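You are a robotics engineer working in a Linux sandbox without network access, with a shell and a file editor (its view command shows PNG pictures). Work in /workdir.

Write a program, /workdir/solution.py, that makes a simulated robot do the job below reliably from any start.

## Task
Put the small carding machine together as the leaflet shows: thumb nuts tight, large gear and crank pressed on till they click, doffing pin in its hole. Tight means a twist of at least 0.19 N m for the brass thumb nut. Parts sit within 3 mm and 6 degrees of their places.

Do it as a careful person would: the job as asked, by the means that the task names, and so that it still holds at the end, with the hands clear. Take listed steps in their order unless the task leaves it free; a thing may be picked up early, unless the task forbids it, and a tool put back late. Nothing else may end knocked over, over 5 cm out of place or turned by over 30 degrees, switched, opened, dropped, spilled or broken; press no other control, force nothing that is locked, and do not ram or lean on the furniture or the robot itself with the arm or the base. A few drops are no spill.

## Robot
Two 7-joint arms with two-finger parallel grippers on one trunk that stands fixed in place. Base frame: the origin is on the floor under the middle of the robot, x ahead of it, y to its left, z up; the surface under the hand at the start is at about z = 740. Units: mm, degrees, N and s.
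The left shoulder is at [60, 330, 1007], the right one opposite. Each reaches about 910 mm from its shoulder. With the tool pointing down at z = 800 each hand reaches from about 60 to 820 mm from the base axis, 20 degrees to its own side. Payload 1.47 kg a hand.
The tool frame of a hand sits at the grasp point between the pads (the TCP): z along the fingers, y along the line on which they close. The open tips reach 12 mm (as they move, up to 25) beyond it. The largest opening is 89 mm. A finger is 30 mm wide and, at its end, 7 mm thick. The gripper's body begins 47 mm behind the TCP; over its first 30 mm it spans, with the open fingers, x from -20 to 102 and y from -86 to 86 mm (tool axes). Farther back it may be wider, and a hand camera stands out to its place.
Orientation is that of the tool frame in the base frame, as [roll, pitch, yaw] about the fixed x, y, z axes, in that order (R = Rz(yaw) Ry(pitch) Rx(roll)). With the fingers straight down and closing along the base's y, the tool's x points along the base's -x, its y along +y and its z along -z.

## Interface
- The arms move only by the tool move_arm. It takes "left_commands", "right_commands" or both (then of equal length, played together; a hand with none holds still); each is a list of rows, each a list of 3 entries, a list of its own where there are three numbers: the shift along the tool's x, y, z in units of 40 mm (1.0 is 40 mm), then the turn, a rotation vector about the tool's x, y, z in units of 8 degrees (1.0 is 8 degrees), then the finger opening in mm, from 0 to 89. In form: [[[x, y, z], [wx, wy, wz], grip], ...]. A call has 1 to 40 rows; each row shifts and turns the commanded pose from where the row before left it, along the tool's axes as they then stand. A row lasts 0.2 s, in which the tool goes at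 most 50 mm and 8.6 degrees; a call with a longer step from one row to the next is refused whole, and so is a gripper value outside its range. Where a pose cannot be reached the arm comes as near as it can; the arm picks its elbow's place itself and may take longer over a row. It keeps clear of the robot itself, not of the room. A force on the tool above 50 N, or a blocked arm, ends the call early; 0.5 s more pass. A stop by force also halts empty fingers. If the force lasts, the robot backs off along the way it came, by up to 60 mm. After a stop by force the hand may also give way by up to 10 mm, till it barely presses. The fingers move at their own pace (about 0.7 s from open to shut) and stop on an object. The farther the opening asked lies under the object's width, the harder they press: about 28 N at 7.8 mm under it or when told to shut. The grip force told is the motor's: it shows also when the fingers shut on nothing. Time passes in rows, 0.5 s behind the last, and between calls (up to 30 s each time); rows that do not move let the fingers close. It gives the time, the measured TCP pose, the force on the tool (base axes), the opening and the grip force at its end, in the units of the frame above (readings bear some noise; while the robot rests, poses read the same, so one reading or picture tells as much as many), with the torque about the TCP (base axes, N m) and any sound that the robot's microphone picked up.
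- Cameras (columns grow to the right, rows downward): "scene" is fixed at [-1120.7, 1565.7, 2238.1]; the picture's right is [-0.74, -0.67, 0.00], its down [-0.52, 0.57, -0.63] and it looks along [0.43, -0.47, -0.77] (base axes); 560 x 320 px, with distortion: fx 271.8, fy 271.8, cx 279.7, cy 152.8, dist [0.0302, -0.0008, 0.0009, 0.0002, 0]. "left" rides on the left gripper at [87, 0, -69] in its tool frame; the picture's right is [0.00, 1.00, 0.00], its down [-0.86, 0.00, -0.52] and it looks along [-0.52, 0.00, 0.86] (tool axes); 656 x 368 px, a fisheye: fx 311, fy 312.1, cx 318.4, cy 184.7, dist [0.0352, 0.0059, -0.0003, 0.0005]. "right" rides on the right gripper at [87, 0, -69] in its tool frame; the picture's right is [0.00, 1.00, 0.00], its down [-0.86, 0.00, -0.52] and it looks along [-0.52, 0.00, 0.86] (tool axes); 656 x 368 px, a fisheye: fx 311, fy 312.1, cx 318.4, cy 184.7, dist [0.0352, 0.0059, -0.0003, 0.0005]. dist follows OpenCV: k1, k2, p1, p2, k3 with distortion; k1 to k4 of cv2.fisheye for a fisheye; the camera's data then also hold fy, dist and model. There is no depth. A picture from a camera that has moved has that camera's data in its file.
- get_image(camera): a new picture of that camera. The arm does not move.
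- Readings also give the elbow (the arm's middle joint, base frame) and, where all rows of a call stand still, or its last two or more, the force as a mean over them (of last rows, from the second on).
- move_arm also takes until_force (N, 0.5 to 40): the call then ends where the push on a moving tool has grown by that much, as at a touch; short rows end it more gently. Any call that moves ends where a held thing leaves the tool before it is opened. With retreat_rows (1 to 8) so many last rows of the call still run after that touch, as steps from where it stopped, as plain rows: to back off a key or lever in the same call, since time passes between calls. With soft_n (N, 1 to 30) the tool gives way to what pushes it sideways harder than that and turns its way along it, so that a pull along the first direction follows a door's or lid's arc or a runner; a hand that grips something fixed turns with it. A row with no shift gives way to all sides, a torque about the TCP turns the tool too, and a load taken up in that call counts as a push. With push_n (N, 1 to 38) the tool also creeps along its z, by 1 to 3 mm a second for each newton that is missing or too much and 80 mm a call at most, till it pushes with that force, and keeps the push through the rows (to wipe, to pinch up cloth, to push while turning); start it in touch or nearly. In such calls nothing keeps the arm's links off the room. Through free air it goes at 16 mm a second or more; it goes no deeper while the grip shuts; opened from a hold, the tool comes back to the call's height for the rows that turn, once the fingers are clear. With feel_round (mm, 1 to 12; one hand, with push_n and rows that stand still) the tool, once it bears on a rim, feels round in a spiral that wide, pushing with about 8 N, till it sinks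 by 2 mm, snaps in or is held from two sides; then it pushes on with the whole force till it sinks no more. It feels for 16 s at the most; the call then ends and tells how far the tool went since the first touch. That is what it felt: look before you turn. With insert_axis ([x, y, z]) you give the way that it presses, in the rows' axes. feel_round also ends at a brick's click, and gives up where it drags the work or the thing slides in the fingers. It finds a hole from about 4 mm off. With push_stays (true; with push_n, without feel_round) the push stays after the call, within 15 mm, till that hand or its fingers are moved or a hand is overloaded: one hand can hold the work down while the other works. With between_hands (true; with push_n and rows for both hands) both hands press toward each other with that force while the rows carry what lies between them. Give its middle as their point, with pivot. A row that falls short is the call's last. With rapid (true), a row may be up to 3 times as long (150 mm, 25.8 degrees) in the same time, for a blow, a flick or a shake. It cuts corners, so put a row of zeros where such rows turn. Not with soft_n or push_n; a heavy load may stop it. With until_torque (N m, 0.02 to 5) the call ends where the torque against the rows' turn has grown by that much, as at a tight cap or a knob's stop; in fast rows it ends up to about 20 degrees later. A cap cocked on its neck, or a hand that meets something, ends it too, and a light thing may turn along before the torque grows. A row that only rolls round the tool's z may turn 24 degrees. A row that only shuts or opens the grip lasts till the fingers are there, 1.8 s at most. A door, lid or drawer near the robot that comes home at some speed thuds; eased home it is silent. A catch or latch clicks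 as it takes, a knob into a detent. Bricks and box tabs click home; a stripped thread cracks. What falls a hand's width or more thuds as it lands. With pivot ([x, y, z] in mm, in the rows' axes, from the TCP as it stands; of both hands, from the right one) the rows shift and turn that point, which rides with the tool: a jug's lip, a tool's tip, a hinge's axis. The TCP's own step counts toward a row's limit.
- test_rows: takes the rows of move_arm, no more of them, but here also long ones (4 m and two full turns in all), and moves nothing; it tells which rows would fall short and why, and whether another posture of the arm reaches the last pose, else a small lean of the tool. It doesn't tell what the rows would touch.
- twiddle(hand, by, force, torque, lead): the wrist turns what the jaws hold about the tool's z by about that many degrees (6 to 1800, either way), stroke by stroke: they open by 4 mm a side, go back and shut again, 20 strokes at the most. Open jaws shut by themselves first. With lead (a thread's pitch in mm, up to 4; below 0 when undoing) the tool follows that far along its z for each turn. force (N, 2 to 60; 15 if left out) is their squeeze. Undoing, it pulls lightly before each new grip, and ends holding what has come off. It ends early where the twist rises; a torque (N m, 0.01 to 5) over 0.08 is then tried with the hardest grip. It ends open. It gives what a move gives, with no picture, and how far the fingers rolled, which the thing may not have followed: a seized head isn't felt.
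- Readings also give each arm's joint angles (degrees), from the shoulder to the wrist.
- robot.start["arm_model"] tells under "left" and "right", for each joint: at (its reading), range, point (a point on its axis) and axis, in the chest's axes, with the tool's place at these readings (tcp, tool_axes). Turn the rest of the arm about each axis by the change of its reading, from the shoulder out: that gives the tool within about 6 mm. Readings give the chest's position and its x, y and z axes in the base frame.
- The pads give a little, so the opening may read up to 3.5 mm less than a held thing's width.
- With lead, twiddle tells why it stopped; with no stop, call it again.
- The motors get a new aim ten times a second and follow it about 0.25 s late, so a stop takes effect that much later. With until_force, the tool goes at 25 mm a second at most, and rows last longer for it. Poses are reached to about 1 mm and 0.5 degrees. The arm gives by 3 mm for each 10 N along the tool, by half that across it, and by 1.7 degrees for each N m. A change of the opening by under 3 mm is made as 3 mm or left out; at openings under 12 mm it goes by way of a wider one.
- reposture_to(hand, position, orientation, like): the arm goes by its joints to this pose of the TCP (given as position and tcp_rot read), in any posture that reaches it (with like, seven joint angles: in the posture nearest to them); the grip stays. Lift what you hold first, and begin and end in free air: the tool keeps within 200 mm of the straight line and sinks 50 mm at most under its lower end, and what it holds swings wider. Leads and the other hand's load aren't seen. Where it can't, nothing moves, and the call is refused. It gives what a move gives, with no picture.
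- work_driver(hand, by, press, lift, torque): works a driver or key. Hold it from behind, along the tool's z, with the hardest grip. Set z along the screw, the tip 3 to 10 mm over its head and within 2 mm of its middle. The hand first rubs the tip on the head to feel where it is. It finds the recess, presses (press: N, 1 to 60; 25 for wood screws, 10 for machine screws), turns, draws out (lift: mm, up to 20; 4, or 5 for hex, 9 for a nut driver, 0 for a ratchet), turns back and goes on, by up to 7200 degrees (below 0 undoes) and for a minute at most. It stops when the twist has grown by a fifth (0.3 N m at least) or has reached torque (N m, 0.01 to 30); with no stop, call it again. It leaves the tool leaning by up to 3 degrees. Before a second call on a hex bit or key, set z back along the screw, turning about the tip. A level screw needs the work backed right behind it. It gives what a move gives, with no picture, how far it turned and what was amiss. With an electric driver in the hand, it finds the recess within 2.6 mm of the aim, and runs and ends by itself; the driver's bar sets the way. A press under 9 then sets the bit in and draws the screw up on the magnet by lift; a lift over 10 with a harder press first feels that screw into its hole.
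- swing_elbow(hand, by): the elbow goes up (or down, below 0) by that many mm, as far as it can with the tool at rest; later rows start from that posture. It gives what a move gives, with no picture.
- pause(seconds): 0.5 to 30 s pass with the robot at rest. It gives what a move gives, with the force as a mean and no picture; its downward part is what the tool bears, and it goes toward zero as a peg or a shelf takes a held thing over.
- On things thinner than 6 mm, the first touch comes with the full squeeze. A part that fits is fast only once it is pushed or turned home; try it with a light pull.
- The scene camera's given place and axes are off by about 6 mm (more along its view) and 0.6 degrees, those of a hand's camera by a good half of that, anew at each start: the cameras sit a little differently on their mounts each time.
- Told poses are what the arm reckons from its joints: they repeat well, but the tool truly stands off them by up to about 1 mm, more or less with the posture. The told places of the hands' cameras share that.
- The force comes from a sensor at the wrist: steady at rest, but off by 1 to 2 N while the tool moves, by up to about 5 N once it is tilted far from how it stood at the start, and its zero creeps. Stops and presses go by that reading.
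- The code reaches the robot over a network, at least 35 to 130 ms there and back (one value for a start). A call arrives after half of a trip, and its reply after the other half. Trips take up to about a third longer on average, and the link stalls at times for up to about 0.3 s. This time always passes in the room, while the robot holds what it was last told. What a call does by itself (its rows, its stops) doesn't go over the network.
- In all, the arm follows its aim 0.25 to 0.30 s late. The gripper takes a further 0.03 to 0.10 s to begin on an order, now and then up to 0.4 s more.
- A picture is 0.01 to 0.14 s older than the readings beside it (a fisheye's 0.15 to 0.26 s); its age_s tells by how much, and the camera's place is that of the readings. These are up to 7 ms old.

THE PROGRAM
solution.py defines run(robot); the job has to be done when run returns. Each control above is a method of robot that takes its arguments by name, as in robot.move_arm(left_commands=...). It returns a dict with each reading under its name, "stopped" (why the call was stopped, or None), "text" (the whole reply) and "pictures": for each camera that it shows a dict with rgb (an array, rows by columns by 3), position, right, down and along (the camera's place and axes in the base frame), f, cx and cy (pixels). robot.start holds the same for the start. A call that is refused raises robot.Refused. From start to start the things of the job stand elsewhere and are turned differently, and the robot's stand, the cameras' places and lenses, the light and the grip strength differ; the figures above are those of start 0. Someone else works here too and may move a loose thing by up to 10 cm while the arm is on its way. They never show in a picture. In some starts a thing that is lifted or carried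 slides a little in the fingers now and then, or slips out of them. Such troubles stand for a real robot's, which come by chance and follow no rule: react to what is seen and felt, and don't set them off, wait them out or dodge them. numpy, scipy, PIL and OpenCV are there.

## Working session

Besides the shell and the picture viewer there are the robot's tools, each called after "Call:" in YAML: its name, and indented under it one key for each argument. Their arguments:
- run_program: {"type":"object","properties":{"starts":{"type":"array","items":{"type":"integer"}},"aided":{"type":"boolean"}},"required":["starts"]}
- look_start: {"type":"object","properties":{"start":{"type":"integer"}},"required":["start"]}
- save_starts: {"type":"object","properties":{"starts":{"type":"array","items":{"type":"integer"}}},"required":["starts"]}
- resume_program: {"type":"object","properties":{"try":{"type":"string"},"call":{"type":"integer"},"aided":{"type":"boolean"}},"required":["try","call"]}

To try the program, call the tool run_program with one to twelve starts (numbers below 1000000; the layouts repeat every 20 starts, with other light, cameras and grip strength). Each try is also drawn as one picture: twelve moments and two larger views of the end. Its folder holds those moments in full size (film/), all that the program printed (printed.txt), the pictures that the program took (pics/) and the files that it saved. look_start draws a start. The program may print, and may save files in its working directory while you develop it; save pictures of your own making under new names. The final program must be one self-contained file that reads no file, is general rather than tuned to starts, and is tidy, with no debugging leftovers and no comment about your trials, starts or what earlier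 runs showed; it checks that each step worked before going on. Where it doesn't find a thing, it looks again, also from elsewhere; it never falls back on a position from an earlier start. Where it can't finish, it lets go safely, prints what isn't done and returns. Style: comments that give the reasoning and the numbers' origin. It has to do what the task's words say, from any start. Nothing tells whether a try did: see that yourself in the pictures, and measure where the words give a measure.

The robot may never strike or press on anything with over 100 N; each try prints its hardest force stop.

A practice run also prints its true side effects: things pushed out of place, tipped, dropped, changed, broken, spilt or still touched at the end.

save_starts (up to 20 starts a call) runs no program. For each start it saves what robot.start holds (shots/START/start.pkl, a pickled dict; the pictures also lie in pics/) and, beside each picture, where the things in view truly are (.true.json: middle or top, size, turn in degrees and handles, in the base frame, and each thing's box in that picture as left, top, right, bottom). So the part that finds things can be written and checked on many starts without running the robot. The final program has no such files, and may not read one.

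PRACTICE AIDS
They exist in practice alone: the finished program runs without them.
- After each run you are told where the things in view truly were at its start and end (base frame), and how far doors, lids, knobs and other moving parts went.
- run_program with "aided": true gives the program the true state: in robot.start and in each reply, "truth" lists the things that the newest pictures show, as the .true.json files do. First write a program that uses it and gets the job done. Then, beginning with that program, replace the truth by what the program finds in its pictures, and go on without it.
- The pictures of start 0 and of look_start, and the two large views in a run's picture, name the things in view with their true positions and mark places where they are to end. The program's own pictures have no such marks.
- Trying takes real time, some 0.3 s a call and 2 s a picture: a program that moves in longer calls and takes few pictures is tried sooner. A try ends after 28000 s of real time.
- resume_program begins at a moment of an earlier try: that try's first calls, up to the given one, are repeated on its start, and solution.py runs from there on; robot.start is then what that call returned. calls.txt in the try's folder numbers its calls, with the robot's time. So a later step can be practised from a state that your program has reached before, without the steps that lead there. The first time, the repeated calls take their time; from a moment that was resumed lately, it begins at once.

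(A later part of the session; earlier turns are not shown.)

View /workdir/tmp/a.png

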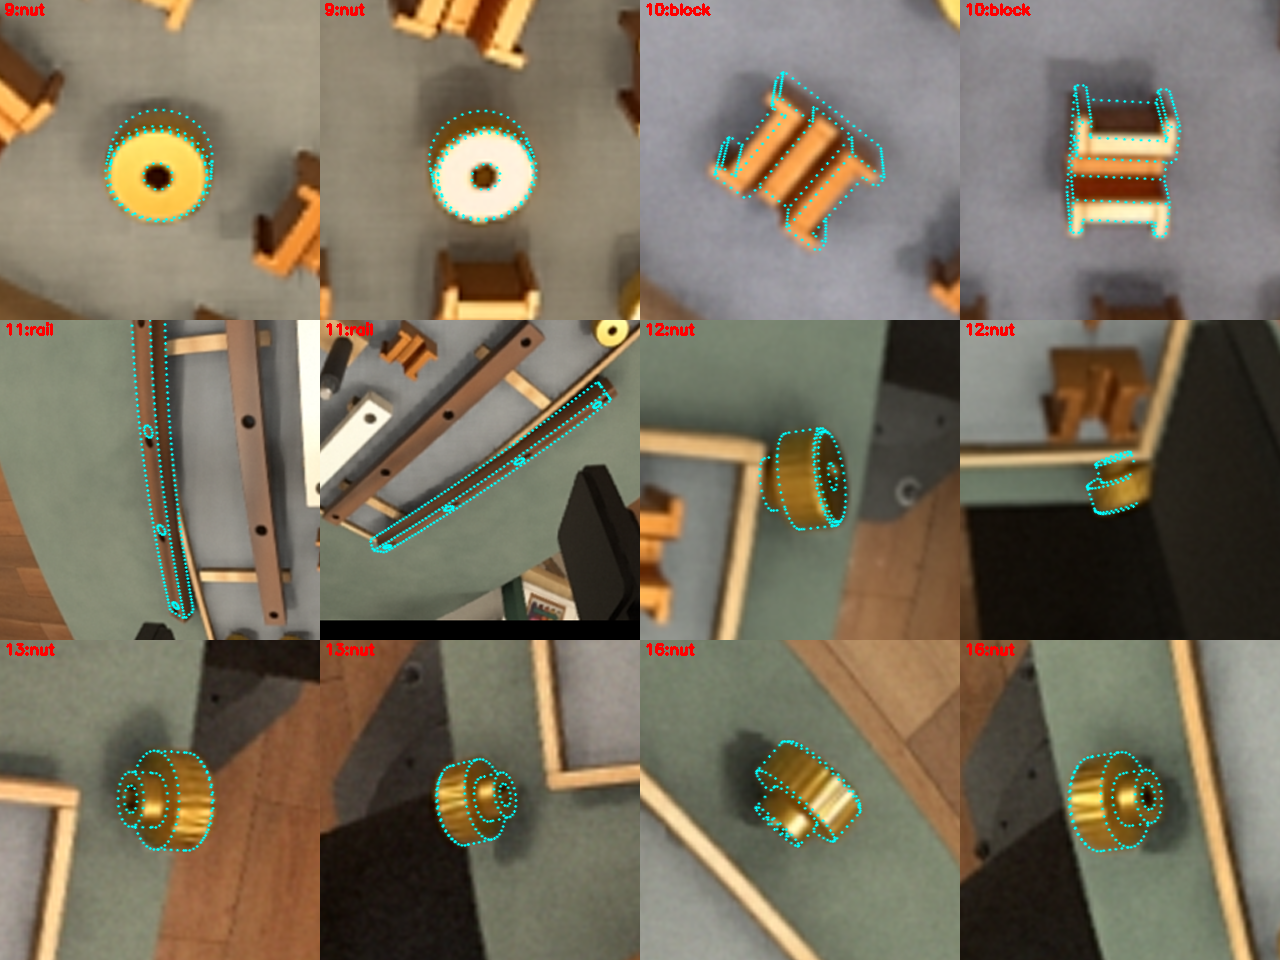

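```bash
cd /workdir && wc -l src/* && ls
```

```text
   117 src/10_geometry.py
   180 src/20_shapes.py
    39 src/25_parts.py
    78 src/27_kinds.py
   249 src/30_pictures.py
   118 src/35_search.py
    38 src/40_room.py
    87 src/45_grasps.py
   163 src/50_arm.py
   312 src/60_bench.py
   156 src/65_looking.py
   392 src/70_job.py
  1929 total
dev
pics
runs
shots
solution.py
src
src_020
src_021
start0
tmp
```

```bash
cd /workdir && cat src/45_grasps.py && cat src/60_bench.py
```

```text
# ----------------------------------------------------------------------------
# How the parts can be held, and where they go.
# ----------------------------------------------------------------------------

# T: the tool in the part's frame; width: the part's between the pads; cost: how much worse it is
# than the best one; final: whether the part can be built in when held so.
Grasp = collections.namedtuple("Grasp", "T width cost final")


def grasps(point, across, toward, width, depth, final=(), spins=(0, 180), slides=(0, -9, 9), cost=0, pitches=None):
    """Grasps of a point, with the pads closing across and the fingers pointing toward, their tips so
    deep beyond it. They may be spun about the fingers' direction, pitched about the closing line and
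    slid along the pads' width. final lists the pitches fit for building in, the best first."""
    start = pose(point, np.array([np.cross(across, toward), across, toward]).T)
    best = final[0] if final else 0
    return [Grasp(start @ turn(Z, spin) @ turn(Y, pitch) @ shift(slide, 0, depth - finger_tip(width)), width,
                  cost + min(abs(pitch - best), 60) / 15 + abs(slide) / 5, pitch in final)
            for spin in spins for pitch in pitches or {*final, *range(-180, 180, 15)} for slide in slides]


def by_the_shaft(at, rolls, pitches):
    """Grasps across a long shaft, rolled about it from upright and with the hand leaning off the part's body."""
    return [grasp for roll in rolls for spin, sign in ((0, 1), (180, -1)) for pitch in pitches for grasp in grasps(
        (0, 0, at), apply(turn(Z, roll), X), apply(turn(Z, roll), -Y), 7.6, 9, [sign * pitch], [spin], [0],
        abs(abs(roll) - abs(rolls[0])) / 3, [sign * pitch])]


def across_the_rail(at, roll):
    R = turn(X, roll)
    return grasps((at, 0, 6), apply(R, Y), apply(R, -Z), np.abs(apply(R, Y)) @ (0, 17.6, 12), 3, slides=[0],
                  cost=abs(at) / 40 + (roll % 90 > 0), pitches=[0, 180])


ROUND = range(0, 360, 15)
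UPRIGHT_OR_LYING = (0, -15, 15, -45, 45, -60, 60)  # posts and pin can't be stood on the table to be gripped anew
HUB_PITCHES = (-10, -15, -20)  # keep the wrist off the table while a gear goes on sideways
GRASPS = {
    "block": grasps((0, 0, 15), Y, -Z, 24.8, 5, [0]) + grasps((0, 0, 13), X, -Z, 31.8, 4, cost=1)
    + grasps((0, 0, 11), Z, Y, 22, 4, cost=1),
    "pan": grasps((-47.6, 0, 24), X, -Z, 2.8, 10, [0]),
    # The drum is wider than the hand opens. Its 0.4 N m would twist its shaft between upright pads, which
    # hold 0.3 N m by friction; with the hand rolled, most of it bears on their faces instead.
    "drum": by_the_shaft(93, (65, -65, 60, -60, 55, -55, 50, -50), (12, 0)),
    # Next to the drum there is no room for fingers round the roller.
    "roller": by_the_shaft(91, (15, -15, 20, -20, 10, -10, 0), [0]) + grasps((0, 0, 0), X, -Y, 42.9, 8, pitches=[0]),
    "rail": [grasp for x in (-27, 27) for grasp in grasps((x, 0, 9), Y, -Z, 17.6, 3, [0], slides=[0])]
    + [grasp for x in (-90, -60, 0, 60, 90) for roll in (0, -20, 20, 90) for grasp in across_the_rail(x, roll)],
    "nut": grasps((0, 0, 12.3), Y, -Z, 26, 4.3, [0], ROUND),
    "small gear": grasps((0, 0, 14.5), Y, -Z, 21.2, 3.1, HUB_PITCHES, ROUND, [0])
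    + grasps((0, 0, 5), Y, -Z, 37, 2.5, spins=range(0, 360, 30), cost=2),
    "large gear": grasps((0, 0, 20), Y, -Z, 25.4, 8, HUB_PITCHES, ROUND, [0]),
    "crank": grasps((0, 0, 10), Y, -Z, 23.6, 4.5, HUB_PITCHES, (0, -30, 30), [0])
    + grasps((0, 0, 7.9), Z, Y, 15.8, 2, pitches=[0, 180], cost=1)
    + grasps((52, 0, 42), Y, -Z, 16, 4, spins=range(0, 360, 30), cost=1),
    "post": grasps((0, 0, 52), Y, -Z, 13.8, 6, UPRIGHT_OR_LYING, ROUND),
    "brush": grasps((0, 0, 19.5), X, -Z, 22, 5.5, [0], slides=(0, -15, 15)) + grasps((0, 0, 19.5), Z, X, 24, 5, cost=2),
    "pin": grasps((0, 0, 98), Y, -Z, 16.5, 7, UPRIGHT_OR_LYING, ROUND)}
# Pairs of grasps that have the frame's middle between them: by its end bars, or by its walls.
FRAME_GRASPS = [pair for one, other in [
    [((-147.3, 0, 44), X, 24.7), ((148, 0, 27), X, 20)],
    *[[((near, y, 76), Y, 17.8), ((far, -y, 76), Y, 17.8)] for near, far in ((-125, 115), (-70, 95)) for y in (-WALL_Y, WALL_Y)]]
    for pair in itertools.product(*[grasps(point, across, -Z, width, 7, slides=[0], pitches=[0])
                                    for point, across, width in (one, other)])]

# T: the part's place in the frame; way: the direction it comes from; lead: how far out it may first
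# touch; stop: how far out it is let go; push: the force that takes it home, if it is felt in.
Seat = collections.namedtuple("Seat", "name T lead stop push way", defaults=(0, 0, Z))
SIDES = (-WALL_Y, WALL_Y)
ALONG_SHAFT = turn(X, 90)
HANGING = ALONG_SHAFT @ turn(Z, -90)
CLICKING = ("large gear", "crank")
# In the leaflet's order.
SEATS = [
    *[Seat("block", shift(x, y, 62.2), 22, push=10) for x in (DRUM_X, ROLLER_X) for y in SIDES],
    Seat("pan", shift(-97, 0, 50.2), 35),
    Seat("drum", shift(DRUM_X, 0, SHAFT_Z) @ ALONG_SHAFT, 60),
    Seat("roller", shift(ROLLER_X, 0, SHAFT_Z) @ ALONG_SHAFT, 30),
    # The roller is in the inner finger's way, so a rail slides the last bit down its studs by itself.
    *[Seat("rail", shift(20.5, y, WALL_TOP), 21, stop=11) for y in SIDES],
    # The thread takes a nut 3 mm down its stud.
    *[Seat("nut", shift(x, y, RAIL_TOP), 9, stop=5.8, push=5) for x, y in zip(STUDS_X * 2, SIDES + SIDES[::-1])],
    Seat("small gear", shift(DRUM_X, -75, SHAFT_Z) @ HANGING, 33, push=12, way=-Y),
    Seat("large gear", shift(ROLLER_X, -75, SHAFT_Z) @ HANGING, 18, push=20, way=-Y),
    Seat("crank", shift(DRUM_X, -93, SHAFT_Z) @ HANGING, 15, push=20, way=-Y),
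    *[Seat("post", shift(DRUM_X, y, RAIL_TOP - 10.5), 10.5, push=8) for y in SIDES],
    Seat("brush", shift(DRUM_X, 0, 132.8), 10),
    Seat("pin", shift(PIN_X, WALL_Y, 28), 56, push=6)]
# ----------------------------------------------------------------------------
# The bench: what stands where, and planning round it. Costs are in points; one
# point is about as bad as tilting a grasp by 15 degrees.
# ----------------------------------------------------------------------------

NEVER = np.inf
STANDOFF = 45  # from here a grasp is approached with the force watched
HOVER = 25  # a part is looked at this far before it can touch its seat
TRAVEL_ROOM = 12
STEEPEST = 72  # degrees of the tool from upright; beyond, the hand meets the table
JOINT_LIMITS = np.array([165, 108, 180, 176, 165, 165, 166])  # 5 to 10 degrees inside the arm's ranges
JOINT_EASE = np.array([120, 80, 180, 150, 80, 125, 100])  # beyond these the arm starts to swing its elbow

REGRASP_COST = 5
FRAME_LIFT = 24  # over the trays' rims, which are 12.5 high
FRAME_SPARE = 18  # by which the jaws are wider than the frame's bars as they near them
FOOTPRINT = np.array([(x, y, 0) for x in np.linspace(-160, 160, 33) for y in np.linspace(-70, 70, 15)
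                      if abs(x) == 160 or abs(y) == 70])  # the frame's outline

# final: whether the goal is the thing's seat
Move = collections.namedtuple("Move", "arm grasp opening goal final")


def cheapest(options, further):
    """Of (cost, option) pairs, the option that is cheapest with its further cost added, and that total."""
    best, least = None, NEVER
    for cost, option in sorted(options, key=lambda pair: pair[0]):
        if cost >= least:
            break
        cost += further(option)
        if cost < least:
            best, least = option, cost
    return best, least


def tilt_of(T):
    return angle_between(T[..., :3, 2], -Z)


def tightness(room):
    return NEVER if room < 0.5 else 0.7 * max(0, 5 - room)


def release_width(grasp):
    """Clear of the part, and not under the 12 mm that the jaws can go to directly."""
    return max(grasp.width + 6, 12)


class Bench:
    def __init__(self, robot):
        self.robot, self.arms = robot, [Arm(robot, "left"), Arm(robot, "right")]
        self.things, self.trays, self.frame, self.room = [], [], None, None
        self.frame_known_to = None  # the arm that has looked at it since it last moved
        self.failed = []  # (arm, tool pose) of grasps that came to nothing

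    def others(self, *left_out):
        return [thing for thing in self.things if thing not in left_out]

    def loose(self, name):
        return [thing for thing in self.things if thing.kind.name == name and thing.seat is None]

    def move_frame(self, T):
        self.frame.T = T
        for thing in self.things:
            if thing.seat is not None:
                thing.T = T @ thing.seat

    def strain(self, arm, T):
        """The cost of the arm's posture at a pose, or at an array of them. Wrist and elbow are about
        60 and 100 mm thick to the side."""
        joints, elbow, wrist, reached = arm.posture(T)
        possible = (reached & (np.abs(joints) < JOINT_LIMITS).all(-1) & (joints[..., 5] > 10)
                    & (self.room.space(wrist) > 70) & (elbow[..., 1] > self.room.low[1] + 110))
        stretch = np.maximum(np.linalg.norm(wrist - arm.shoulder, axis=-1) - 600, 0)
        across = np.maximum(-arm.outward * T[..., 1, 3] - 80, 0)  # into the other arm's half of the table
        return np.where(possible, (np.maximum(np.abs(joints) - JOINT_EASE, 0).sum(-1) + stretch + across) / 20, NEVER)

    def space(self, shape, T, obstacles, enough):
        corners = apply(T, shape.corners if len(shape.boxes) else shape.skin[::7])
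        room = min(enough, corners[:, 2].min() - TABLE, self.room.space(corners).min() - 8)
        return room if room < -3 else clearance(shape, T, obstacles, room)

    def hand_room(self, arm, T, opening, obstacles, enough=5):
        hands = [Thing(hand_shape(89), other.T) for other in self.arms if other is not arm]
        return self.space(hand_shape(round(opening)), T, obstacles + hands, enough)

    def travel_room(self, arm, T):
        """The room for the hand, with what it holds, at T."""
        obstacles = self.others(arm.held)
        room = min(self.hand_room(arm, T, width, obstacles, TRAVEL_ROOM)
                   for width in {round(arm.width), round(arm.width if arm.held else arm.grip)})
        return min(room, self.space(arm.held.shape, T @ arm.hold, obstacles, TRAVEL_ROOM)) if arm.held else room

    def route(self, arm, goal):
        """Waypoints to the goal: straight if there is room, else over the top, and no higher than
        needed, as what slips should not fall far."""
        def raised(T, z):
            inward = unit((arm.shoulder - T[:3, 3]) * (1, 1, 0))
            poses = [moved(T, Z * (z - T[2, 3]) + back * inward) for back in (0, 30, 60, 100, -40, 160, 240)]
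            return next((P for P in poses if self.strain(arm, P) < NEVER), poses[0])

        needed = min(self.travel_room(arm, arm.T), self.travel_room(arm, goal)) - 1
        low, high = sorted((arm.T[2, 3], goal[2, 3]))
        for z in [*np.arange(low, high - 15, 50), *high + np.array([0, 30, 60, 100, 150, 210, 280])]:
            via = [raised(T, z) for T in (arm.T, goal) if T[2, 3] < z - 3]
            poses = [T for A, B in zip([arm.T, *via], [*via, goal]) for T in arm.path(A, B, 15, 8)]
            if arm.posture(np.array(poses)).reached.all() and all(self.travel_room(arm, T) >= needed for T in poses):
                return [*via, goal]
        raise Trouble(f"no way for the {arm.side} arm")

    def viewpoint(self, arm, point, yaw, height):
        """A pose with the tool about so high over a point and the camera looking at it along yaw."""
        inward = unit((arm.shoulder - point) * (1, 1, 0))
        options = [(up / 40 + abs(back) / 30 + abs(turned) / 12, down(*point + back * inward + Z * (height + up), yaw + turned))
                   for up in (0, 30, 60, 100, 150) for back in (0, 40, 80, 130, 200, -40, -80) for turned in (0, -20, 20, -45, 45)]
        T, _ = cheapest(options, lambda T: self.strain(arm, T) + (self.travel_room(arm, T) < TRAVEL_ROOM and NEVER))
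        if T is None:
            raise Trouble(f"the {arm.side} arm finds no place to look from")
        return T

    def plan(self, thing, goals, way, lead, final):
        """The cheapest move that takes a thing to one of the goals, which it nears by lead from the
        direction way; and its cost."""
        arms, obstacles = self.arms, self.others(thing)
        choice = [g for g in GRASPS[thing.kind.name] if g.final >= final and tilt_of(thing.T @ g.T) < STEEPEST]
        if not choice or not goals:
            return None, NEVER
        holds = np.array([grasp.T for grasp in choice])
        picks, puts = thing.T @ holds, np.array(goals)[:, None] @ holds
        costs = np.array([grasp.cost for grasp in choice]) + tilt_of(picks) / 30
        if not final:
            costs = costs + np.where(tilt_of(puts) < STEEPEST, tilt_of(puts) / 30, NEVER)
        costs = np.array([
            costs + self.bad_luck(arm, picks)
            + np.maximum(self.strain(arm, picks), self.strain(arm, picks @ shift(0, 0, -STANDOFF)))
            + np.maximum(self.strain(arm, puts), self.strain(arm, moved(puts, way * (lead + HOVER)))) for arm in arms])

        known = {}

        def room_cost(arm, opening, poses):
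            """Round things have many grasps that come to the same poses of the hand, so these are remembered."""
            key = arm, opening, (np.round(poses, 2) + 0).tobytes()
            if key not in known:
                costs = (tightness(self.hand_room(arm, T, opening, obstacles)) for T in poses)
                known[key] = NEVER if (first := next(costs)) == NEVER else max(first, *costs)
            return known[key]

        @functools.cache
        def pick_cost(arm, k):
            """The cost of the room round a grasp, and the best opening: 6 mm a side to spare, or else 3."""
            options = [(NEVER, 0)]
            for opening, cost in (choice[k].width + 12, 0), (choice[k].width + 6, 1):
                if clearance(hand_shape(round(opening)), picks[k], [thing], 1) > 0.5:
                    poses = [picks[k] @ shift(0, 0, -back) for back in (0, 20, STANDOFF)]
                    options.append((cost + room_cost(arm, opening, poses), opening))
            return min(options)

        def further(option):
            a, g, k = option
            T, cost = puts[g, k], pick_cost(arms[a], k)[0]
            return cost if cost == NEVER else cost + room_cost(
                arms[a], release_width(choice[k]), [T, moved(T, way * lead / 2), T @ shift(0, 0, -20)])

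        best, cost = cheapest(zip(costs[costs < NEVER], np.argwhere(costs < NEVER)), further)
        if best is None:
            return None, NEVER
        a, g, k = best
        return Move(arms[a], choice[k], pick_cost(arms[a], k)[1], goals[g], final), cost

    def bad_luck(self, arm, picks):
        """The cost of grasps that are much like ones that came to nothing."""
        return sum(4 * ((np.linalg.norm((picks - T)[:, :3, 3], axis=1) < 8) & (dot(picks[:, :3, 0], T[:3, 0]) > 0.94))
                   for who, T in self.failed if who is arm)

    def plan_direct(self, thing, seat):
        """The move that takes a thing to its seat in one grasp, and its cost."""
        F = self.frame.T
        goals = [F @ pose(seat.way * seat.stop) @ seat.T @ twin for twin in thing.kind.twins]
        return self.plan(thing, goals, F[:3, :3] @ seat.way, seat.lead - seat.stop, True)

    def plan_next(self, thing, seat, stages=2):
        """The next move that gets a thing nearer to its seat, and the cost of all the way there. Where it
        can't well be taken straight there, it is laid on a free place first: the usual way up if that can
        be done, else any way from which it can."""
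        best, least = self.plan_direct(thing, seat)
        for number, rest in enumerate(thing.kind.flat_rests[:None if stages > 1 else stages]):
            if least < (REGRASP_COST + 3 if number == 0 else NEVER):
                break
            goals = self.free_places(thing, rest)
            for _ in range(6):
                move, cost = self.plan(thing, goals, Z, 10, False)
                if move is None or cost + REGRASP_COST >= least:
                    break
                origin, thing.T = thing.T, move.goal
                cost += REGRASP_COST + self.plan_next(thing, seat, min(number, 1))[1]
                thing.T = origin
                if cost < least:
                    best, least = move, cost
                goals = [T for T in goals if thing.kind.deviation(T, move.goal)[0] > 10]
        return best, least

    def distances(self, above, obstacles):
        """A function that tells how far points lie, in plan, from whatever stands higher than above."""
        cell, low = 2.5, self.room.low - 300
        free = np.ones(np.int32((self.room.high + 300 - low) / cell), np.uint8)

        def cells(points):
            index = np.clip(np.int32((points[..., :2] - low) / cell), 0, np.array(free.shape) - 1)
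            return index[..., 0], index[..., 1]

        for thing in obstacles:
            points = apply(thing.T, thing.shape.skin)
            free[cells(points[points[:, 2] > TABLE + above])] = 0
        away = cv2.distanceTransform(free, cv2.DIST_L2, 5) * cell
        return lambda points: away[cells(points)]

    def free_places(self, thing, rest):
        """Poses of a thing on free spots of the table with room for a hand: the nearest to it, and
        the nearest to the frame."""
        away = self.distances(0, self.others(thing))
        grid = plan_grid(self.room.low, (740, self.room.high[1]), 20, TABLE).reshape(-1, 3)
        grid = grid[(away(grid) > 36) & (self.room.inset(grid) > 55) & (self.room.space(grid) > 110)]
        centred = moved(rest, -apply(rest, thing.shape.middle) * (1, 1, 0))
        turned = np.array([turn(Z, yaw) @ centred for yaw in range(0, 360, 30)])
        points = apply_each(turned, thing.shape.skin[::1 + len(thing.shape.skin) // 60]) + grid[:, None, None]
        fits = ((away(points) > 18) & (self.room.inset(points) > 25) & (self.room.space(points) > 25)).all(-1)
        spots = []
        for centre in thing.middle, self.frame.middle:
            wanted = len(spots) + 4
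            for k in np.argsort(np.linalg.norm(grid - centre, axis=1)):
                if len(spots) < wanted and fits[k].any() and all(np.linalg.norm(grid[k] - grid[j]) > 70 for j in spots):
                    spots.append(k)
        return [moved(T, grid[k]) for k in spots for T in turned[fits[k]]]

    def frame_place(self):
        """Where the frame is best built on: gear side toward the right arm, all studs in easy reach of
        the left one, and room on both sides for the hands."""
        left, right = self.arms
        places = np.array([self.frame.T] + [standing(self.room.low[0] + x, y, TABLE, yaw) for x in range(170, 300, 10)
                                            for y in range(-120, 150, 10) for yaw in range(-5, 16, 5)])
        low, tall = (self.distances(above, self.others(self.frame)) for above in (0, 25))
        outline = apply_each(places, FOOTPRINT)
        room = np.minimum.reduce([low(outline), self.room.inset(outline) + 10, self.room.space(outline) - 25]).min(1)
        beside = apply_each(places, np.array([(x, y, 0) for x in range(-80, 121, 20) for y in (-150, -110, 95)]))
        costs = np.where(room > 12, np.maximum(35 - room, 0) / 10, NEVER) + np.maximum(35 - tall(beside).min(1), 0) / 10
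        costs += np.linalg.norm((places - self.frame.T)[:, :3, 3], axis=1) / 200 + (np.arange(len(places)) > 0)
        for x, y in itertools.product(STUDS_X, SIDES):
            costs += np.minimum(self.strain(left, places @ down(x, y, 160, 150)), 4)
        for seat in SEATS:
            if seat.way[1]:
                costs += np.minimum(self.strain(right, places @ seat.T @ GRASPS[seat.name][0].T), 20) / 4
            elif seat.name == "drum":
                holds = np.array([grasp.T for grasp in GRASPS["drum"]])
                picks = np.array([grasp.cost for grasp in GRASPS["drum"]]) + sum(
                    self.strain(right, drum.T @ holds) for drum in self.loose("drum"))
                costs += np.minimum((picks + self.strain(right, (places @ seat.T)[:, None] @ holds)).min(1), 20)
        return places[np.argmin(costs)]

    def frame_paths(self, goal):
        """Ways for the frame to its goal, lifted over the trays' rims and turning either way round, each
        with its cost. The turn goes on evenly, and dynamic programming finds the shifts that keep it
        clearest of things."""
        cell, half = 10, 32
        tall = self.distances(FRAME_LIFT - 6, self.others(self.frame))
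        start, yaw = self.frame.T[:3, 3], heading(self.frame.T[:3, 0])
        grid = plan_grid(start - cell * half, start + cell * (half + 0.5), cell, TABLE + FRAME_LIFT)
        stride = 0.05 * np.hypot(*np.mgrid[-1:2, -1:2])

        @functools.cache
        def crowding(yaw):
            points = grid[:, :, None] + apply(turn(Z, yaw), FOOTPRINT)
            room = np.minimum.reduce([tall(points), self.room.space(points) - 10, self.room.inset(points) + 50]).min(-1)
            return (np.maximum(35 - room, 0) / 15) ** 2 + 10 * np.maximum(5 - room, 0)

        short = wrap(heading(goal[:3, 0]) - yaw)
        for angle in [short] + [short - 360 * np.sign(short)] * int(abs(short) > 60):
            yaws = yaw + np.r_[np.zeros(12), np.linspace(0, angle, int(abs(angle) / 4) + 2), np.full(25, angle)]
            totals = [np.full(grid.shape[:2], 1e6)]
            totals[0][half, half] = 0
            for value in yaws[1:]:
                totals.append(ndimage.grey_erosion(totals[-1], structure=-stride) + crowding(value))
            cells = [np.clip(np.int32(np.round((goal[:2, 3] - start[:2]) / cell)) + half, 0, 2 * half)]
            for total in totals[-2::-1]:
                i, j = cells[-1]
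                around = np.pad(total, 1, constant_values=1e6)[i:i + 3, j:j + 3] + stride
                cells.append(cells[-1] + np.unravel_index(np.argmin(around), (3, 3)) - 1)
            states = np.array([(*grid[tuple(c)], value) for c, value in zip(cells[::-1], yaws)])
            states = states[np.r_[True, np.diff(states, axis=0).any(1)]]
            states[1:-1] = (states[:-2] + states[1:-1] + states[2:]) / 3
            yield np.array([standing(*state) for state in states]), totals[-1][tuple(cells[0])]

    def plan_carry(self, goal):
        """The frame's path to its goal, and a grasp for each hand."""
        def strain(arm, tools):
            # A jump in the last joint's angle would be a pass through its stop.
            jump = np.abs(np.diff(arm.posture(tools).joints[:, 6])).max(initial=0) > 90
            return NEVER if jump else self.strain(arm, np.r_[tools, moved(tools[[0, -1]], 60 * Z)]).max()

        def room_cost(option):
            path, pair = option
            hands = [Thing(hand_shape(round(grasp.width + FRAME_SPARE)), grasp.T) for grasp in pair]
            return tightness(clearance(hands[0].shape, hands[0].T, hands[1:], 30) - 25) + sum(
                tightness(min(self.space(hand.shape, F @ hand.T, self.others(self.frame), 10) - 5
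                              for F in (self.frame.T, *path[::3], goal))) for hand in hands)

        options = [(cost + len(path) / 30 + sum(strain(arm, path @ grasp.T) for arm, grasp in zip(self.arms, pair)), (path, pair))
                   for path, cost in self.frame_paths(goal) if cost < 100
                   for pair in FRAME_GRASPS + [pair[::-1] for pair in FRAME_GRASPS]]
        best, _ = cheapest(options, room_cost)
        if best is None:
            raise Trouble("no way was found to turn the frame")
        return best
```

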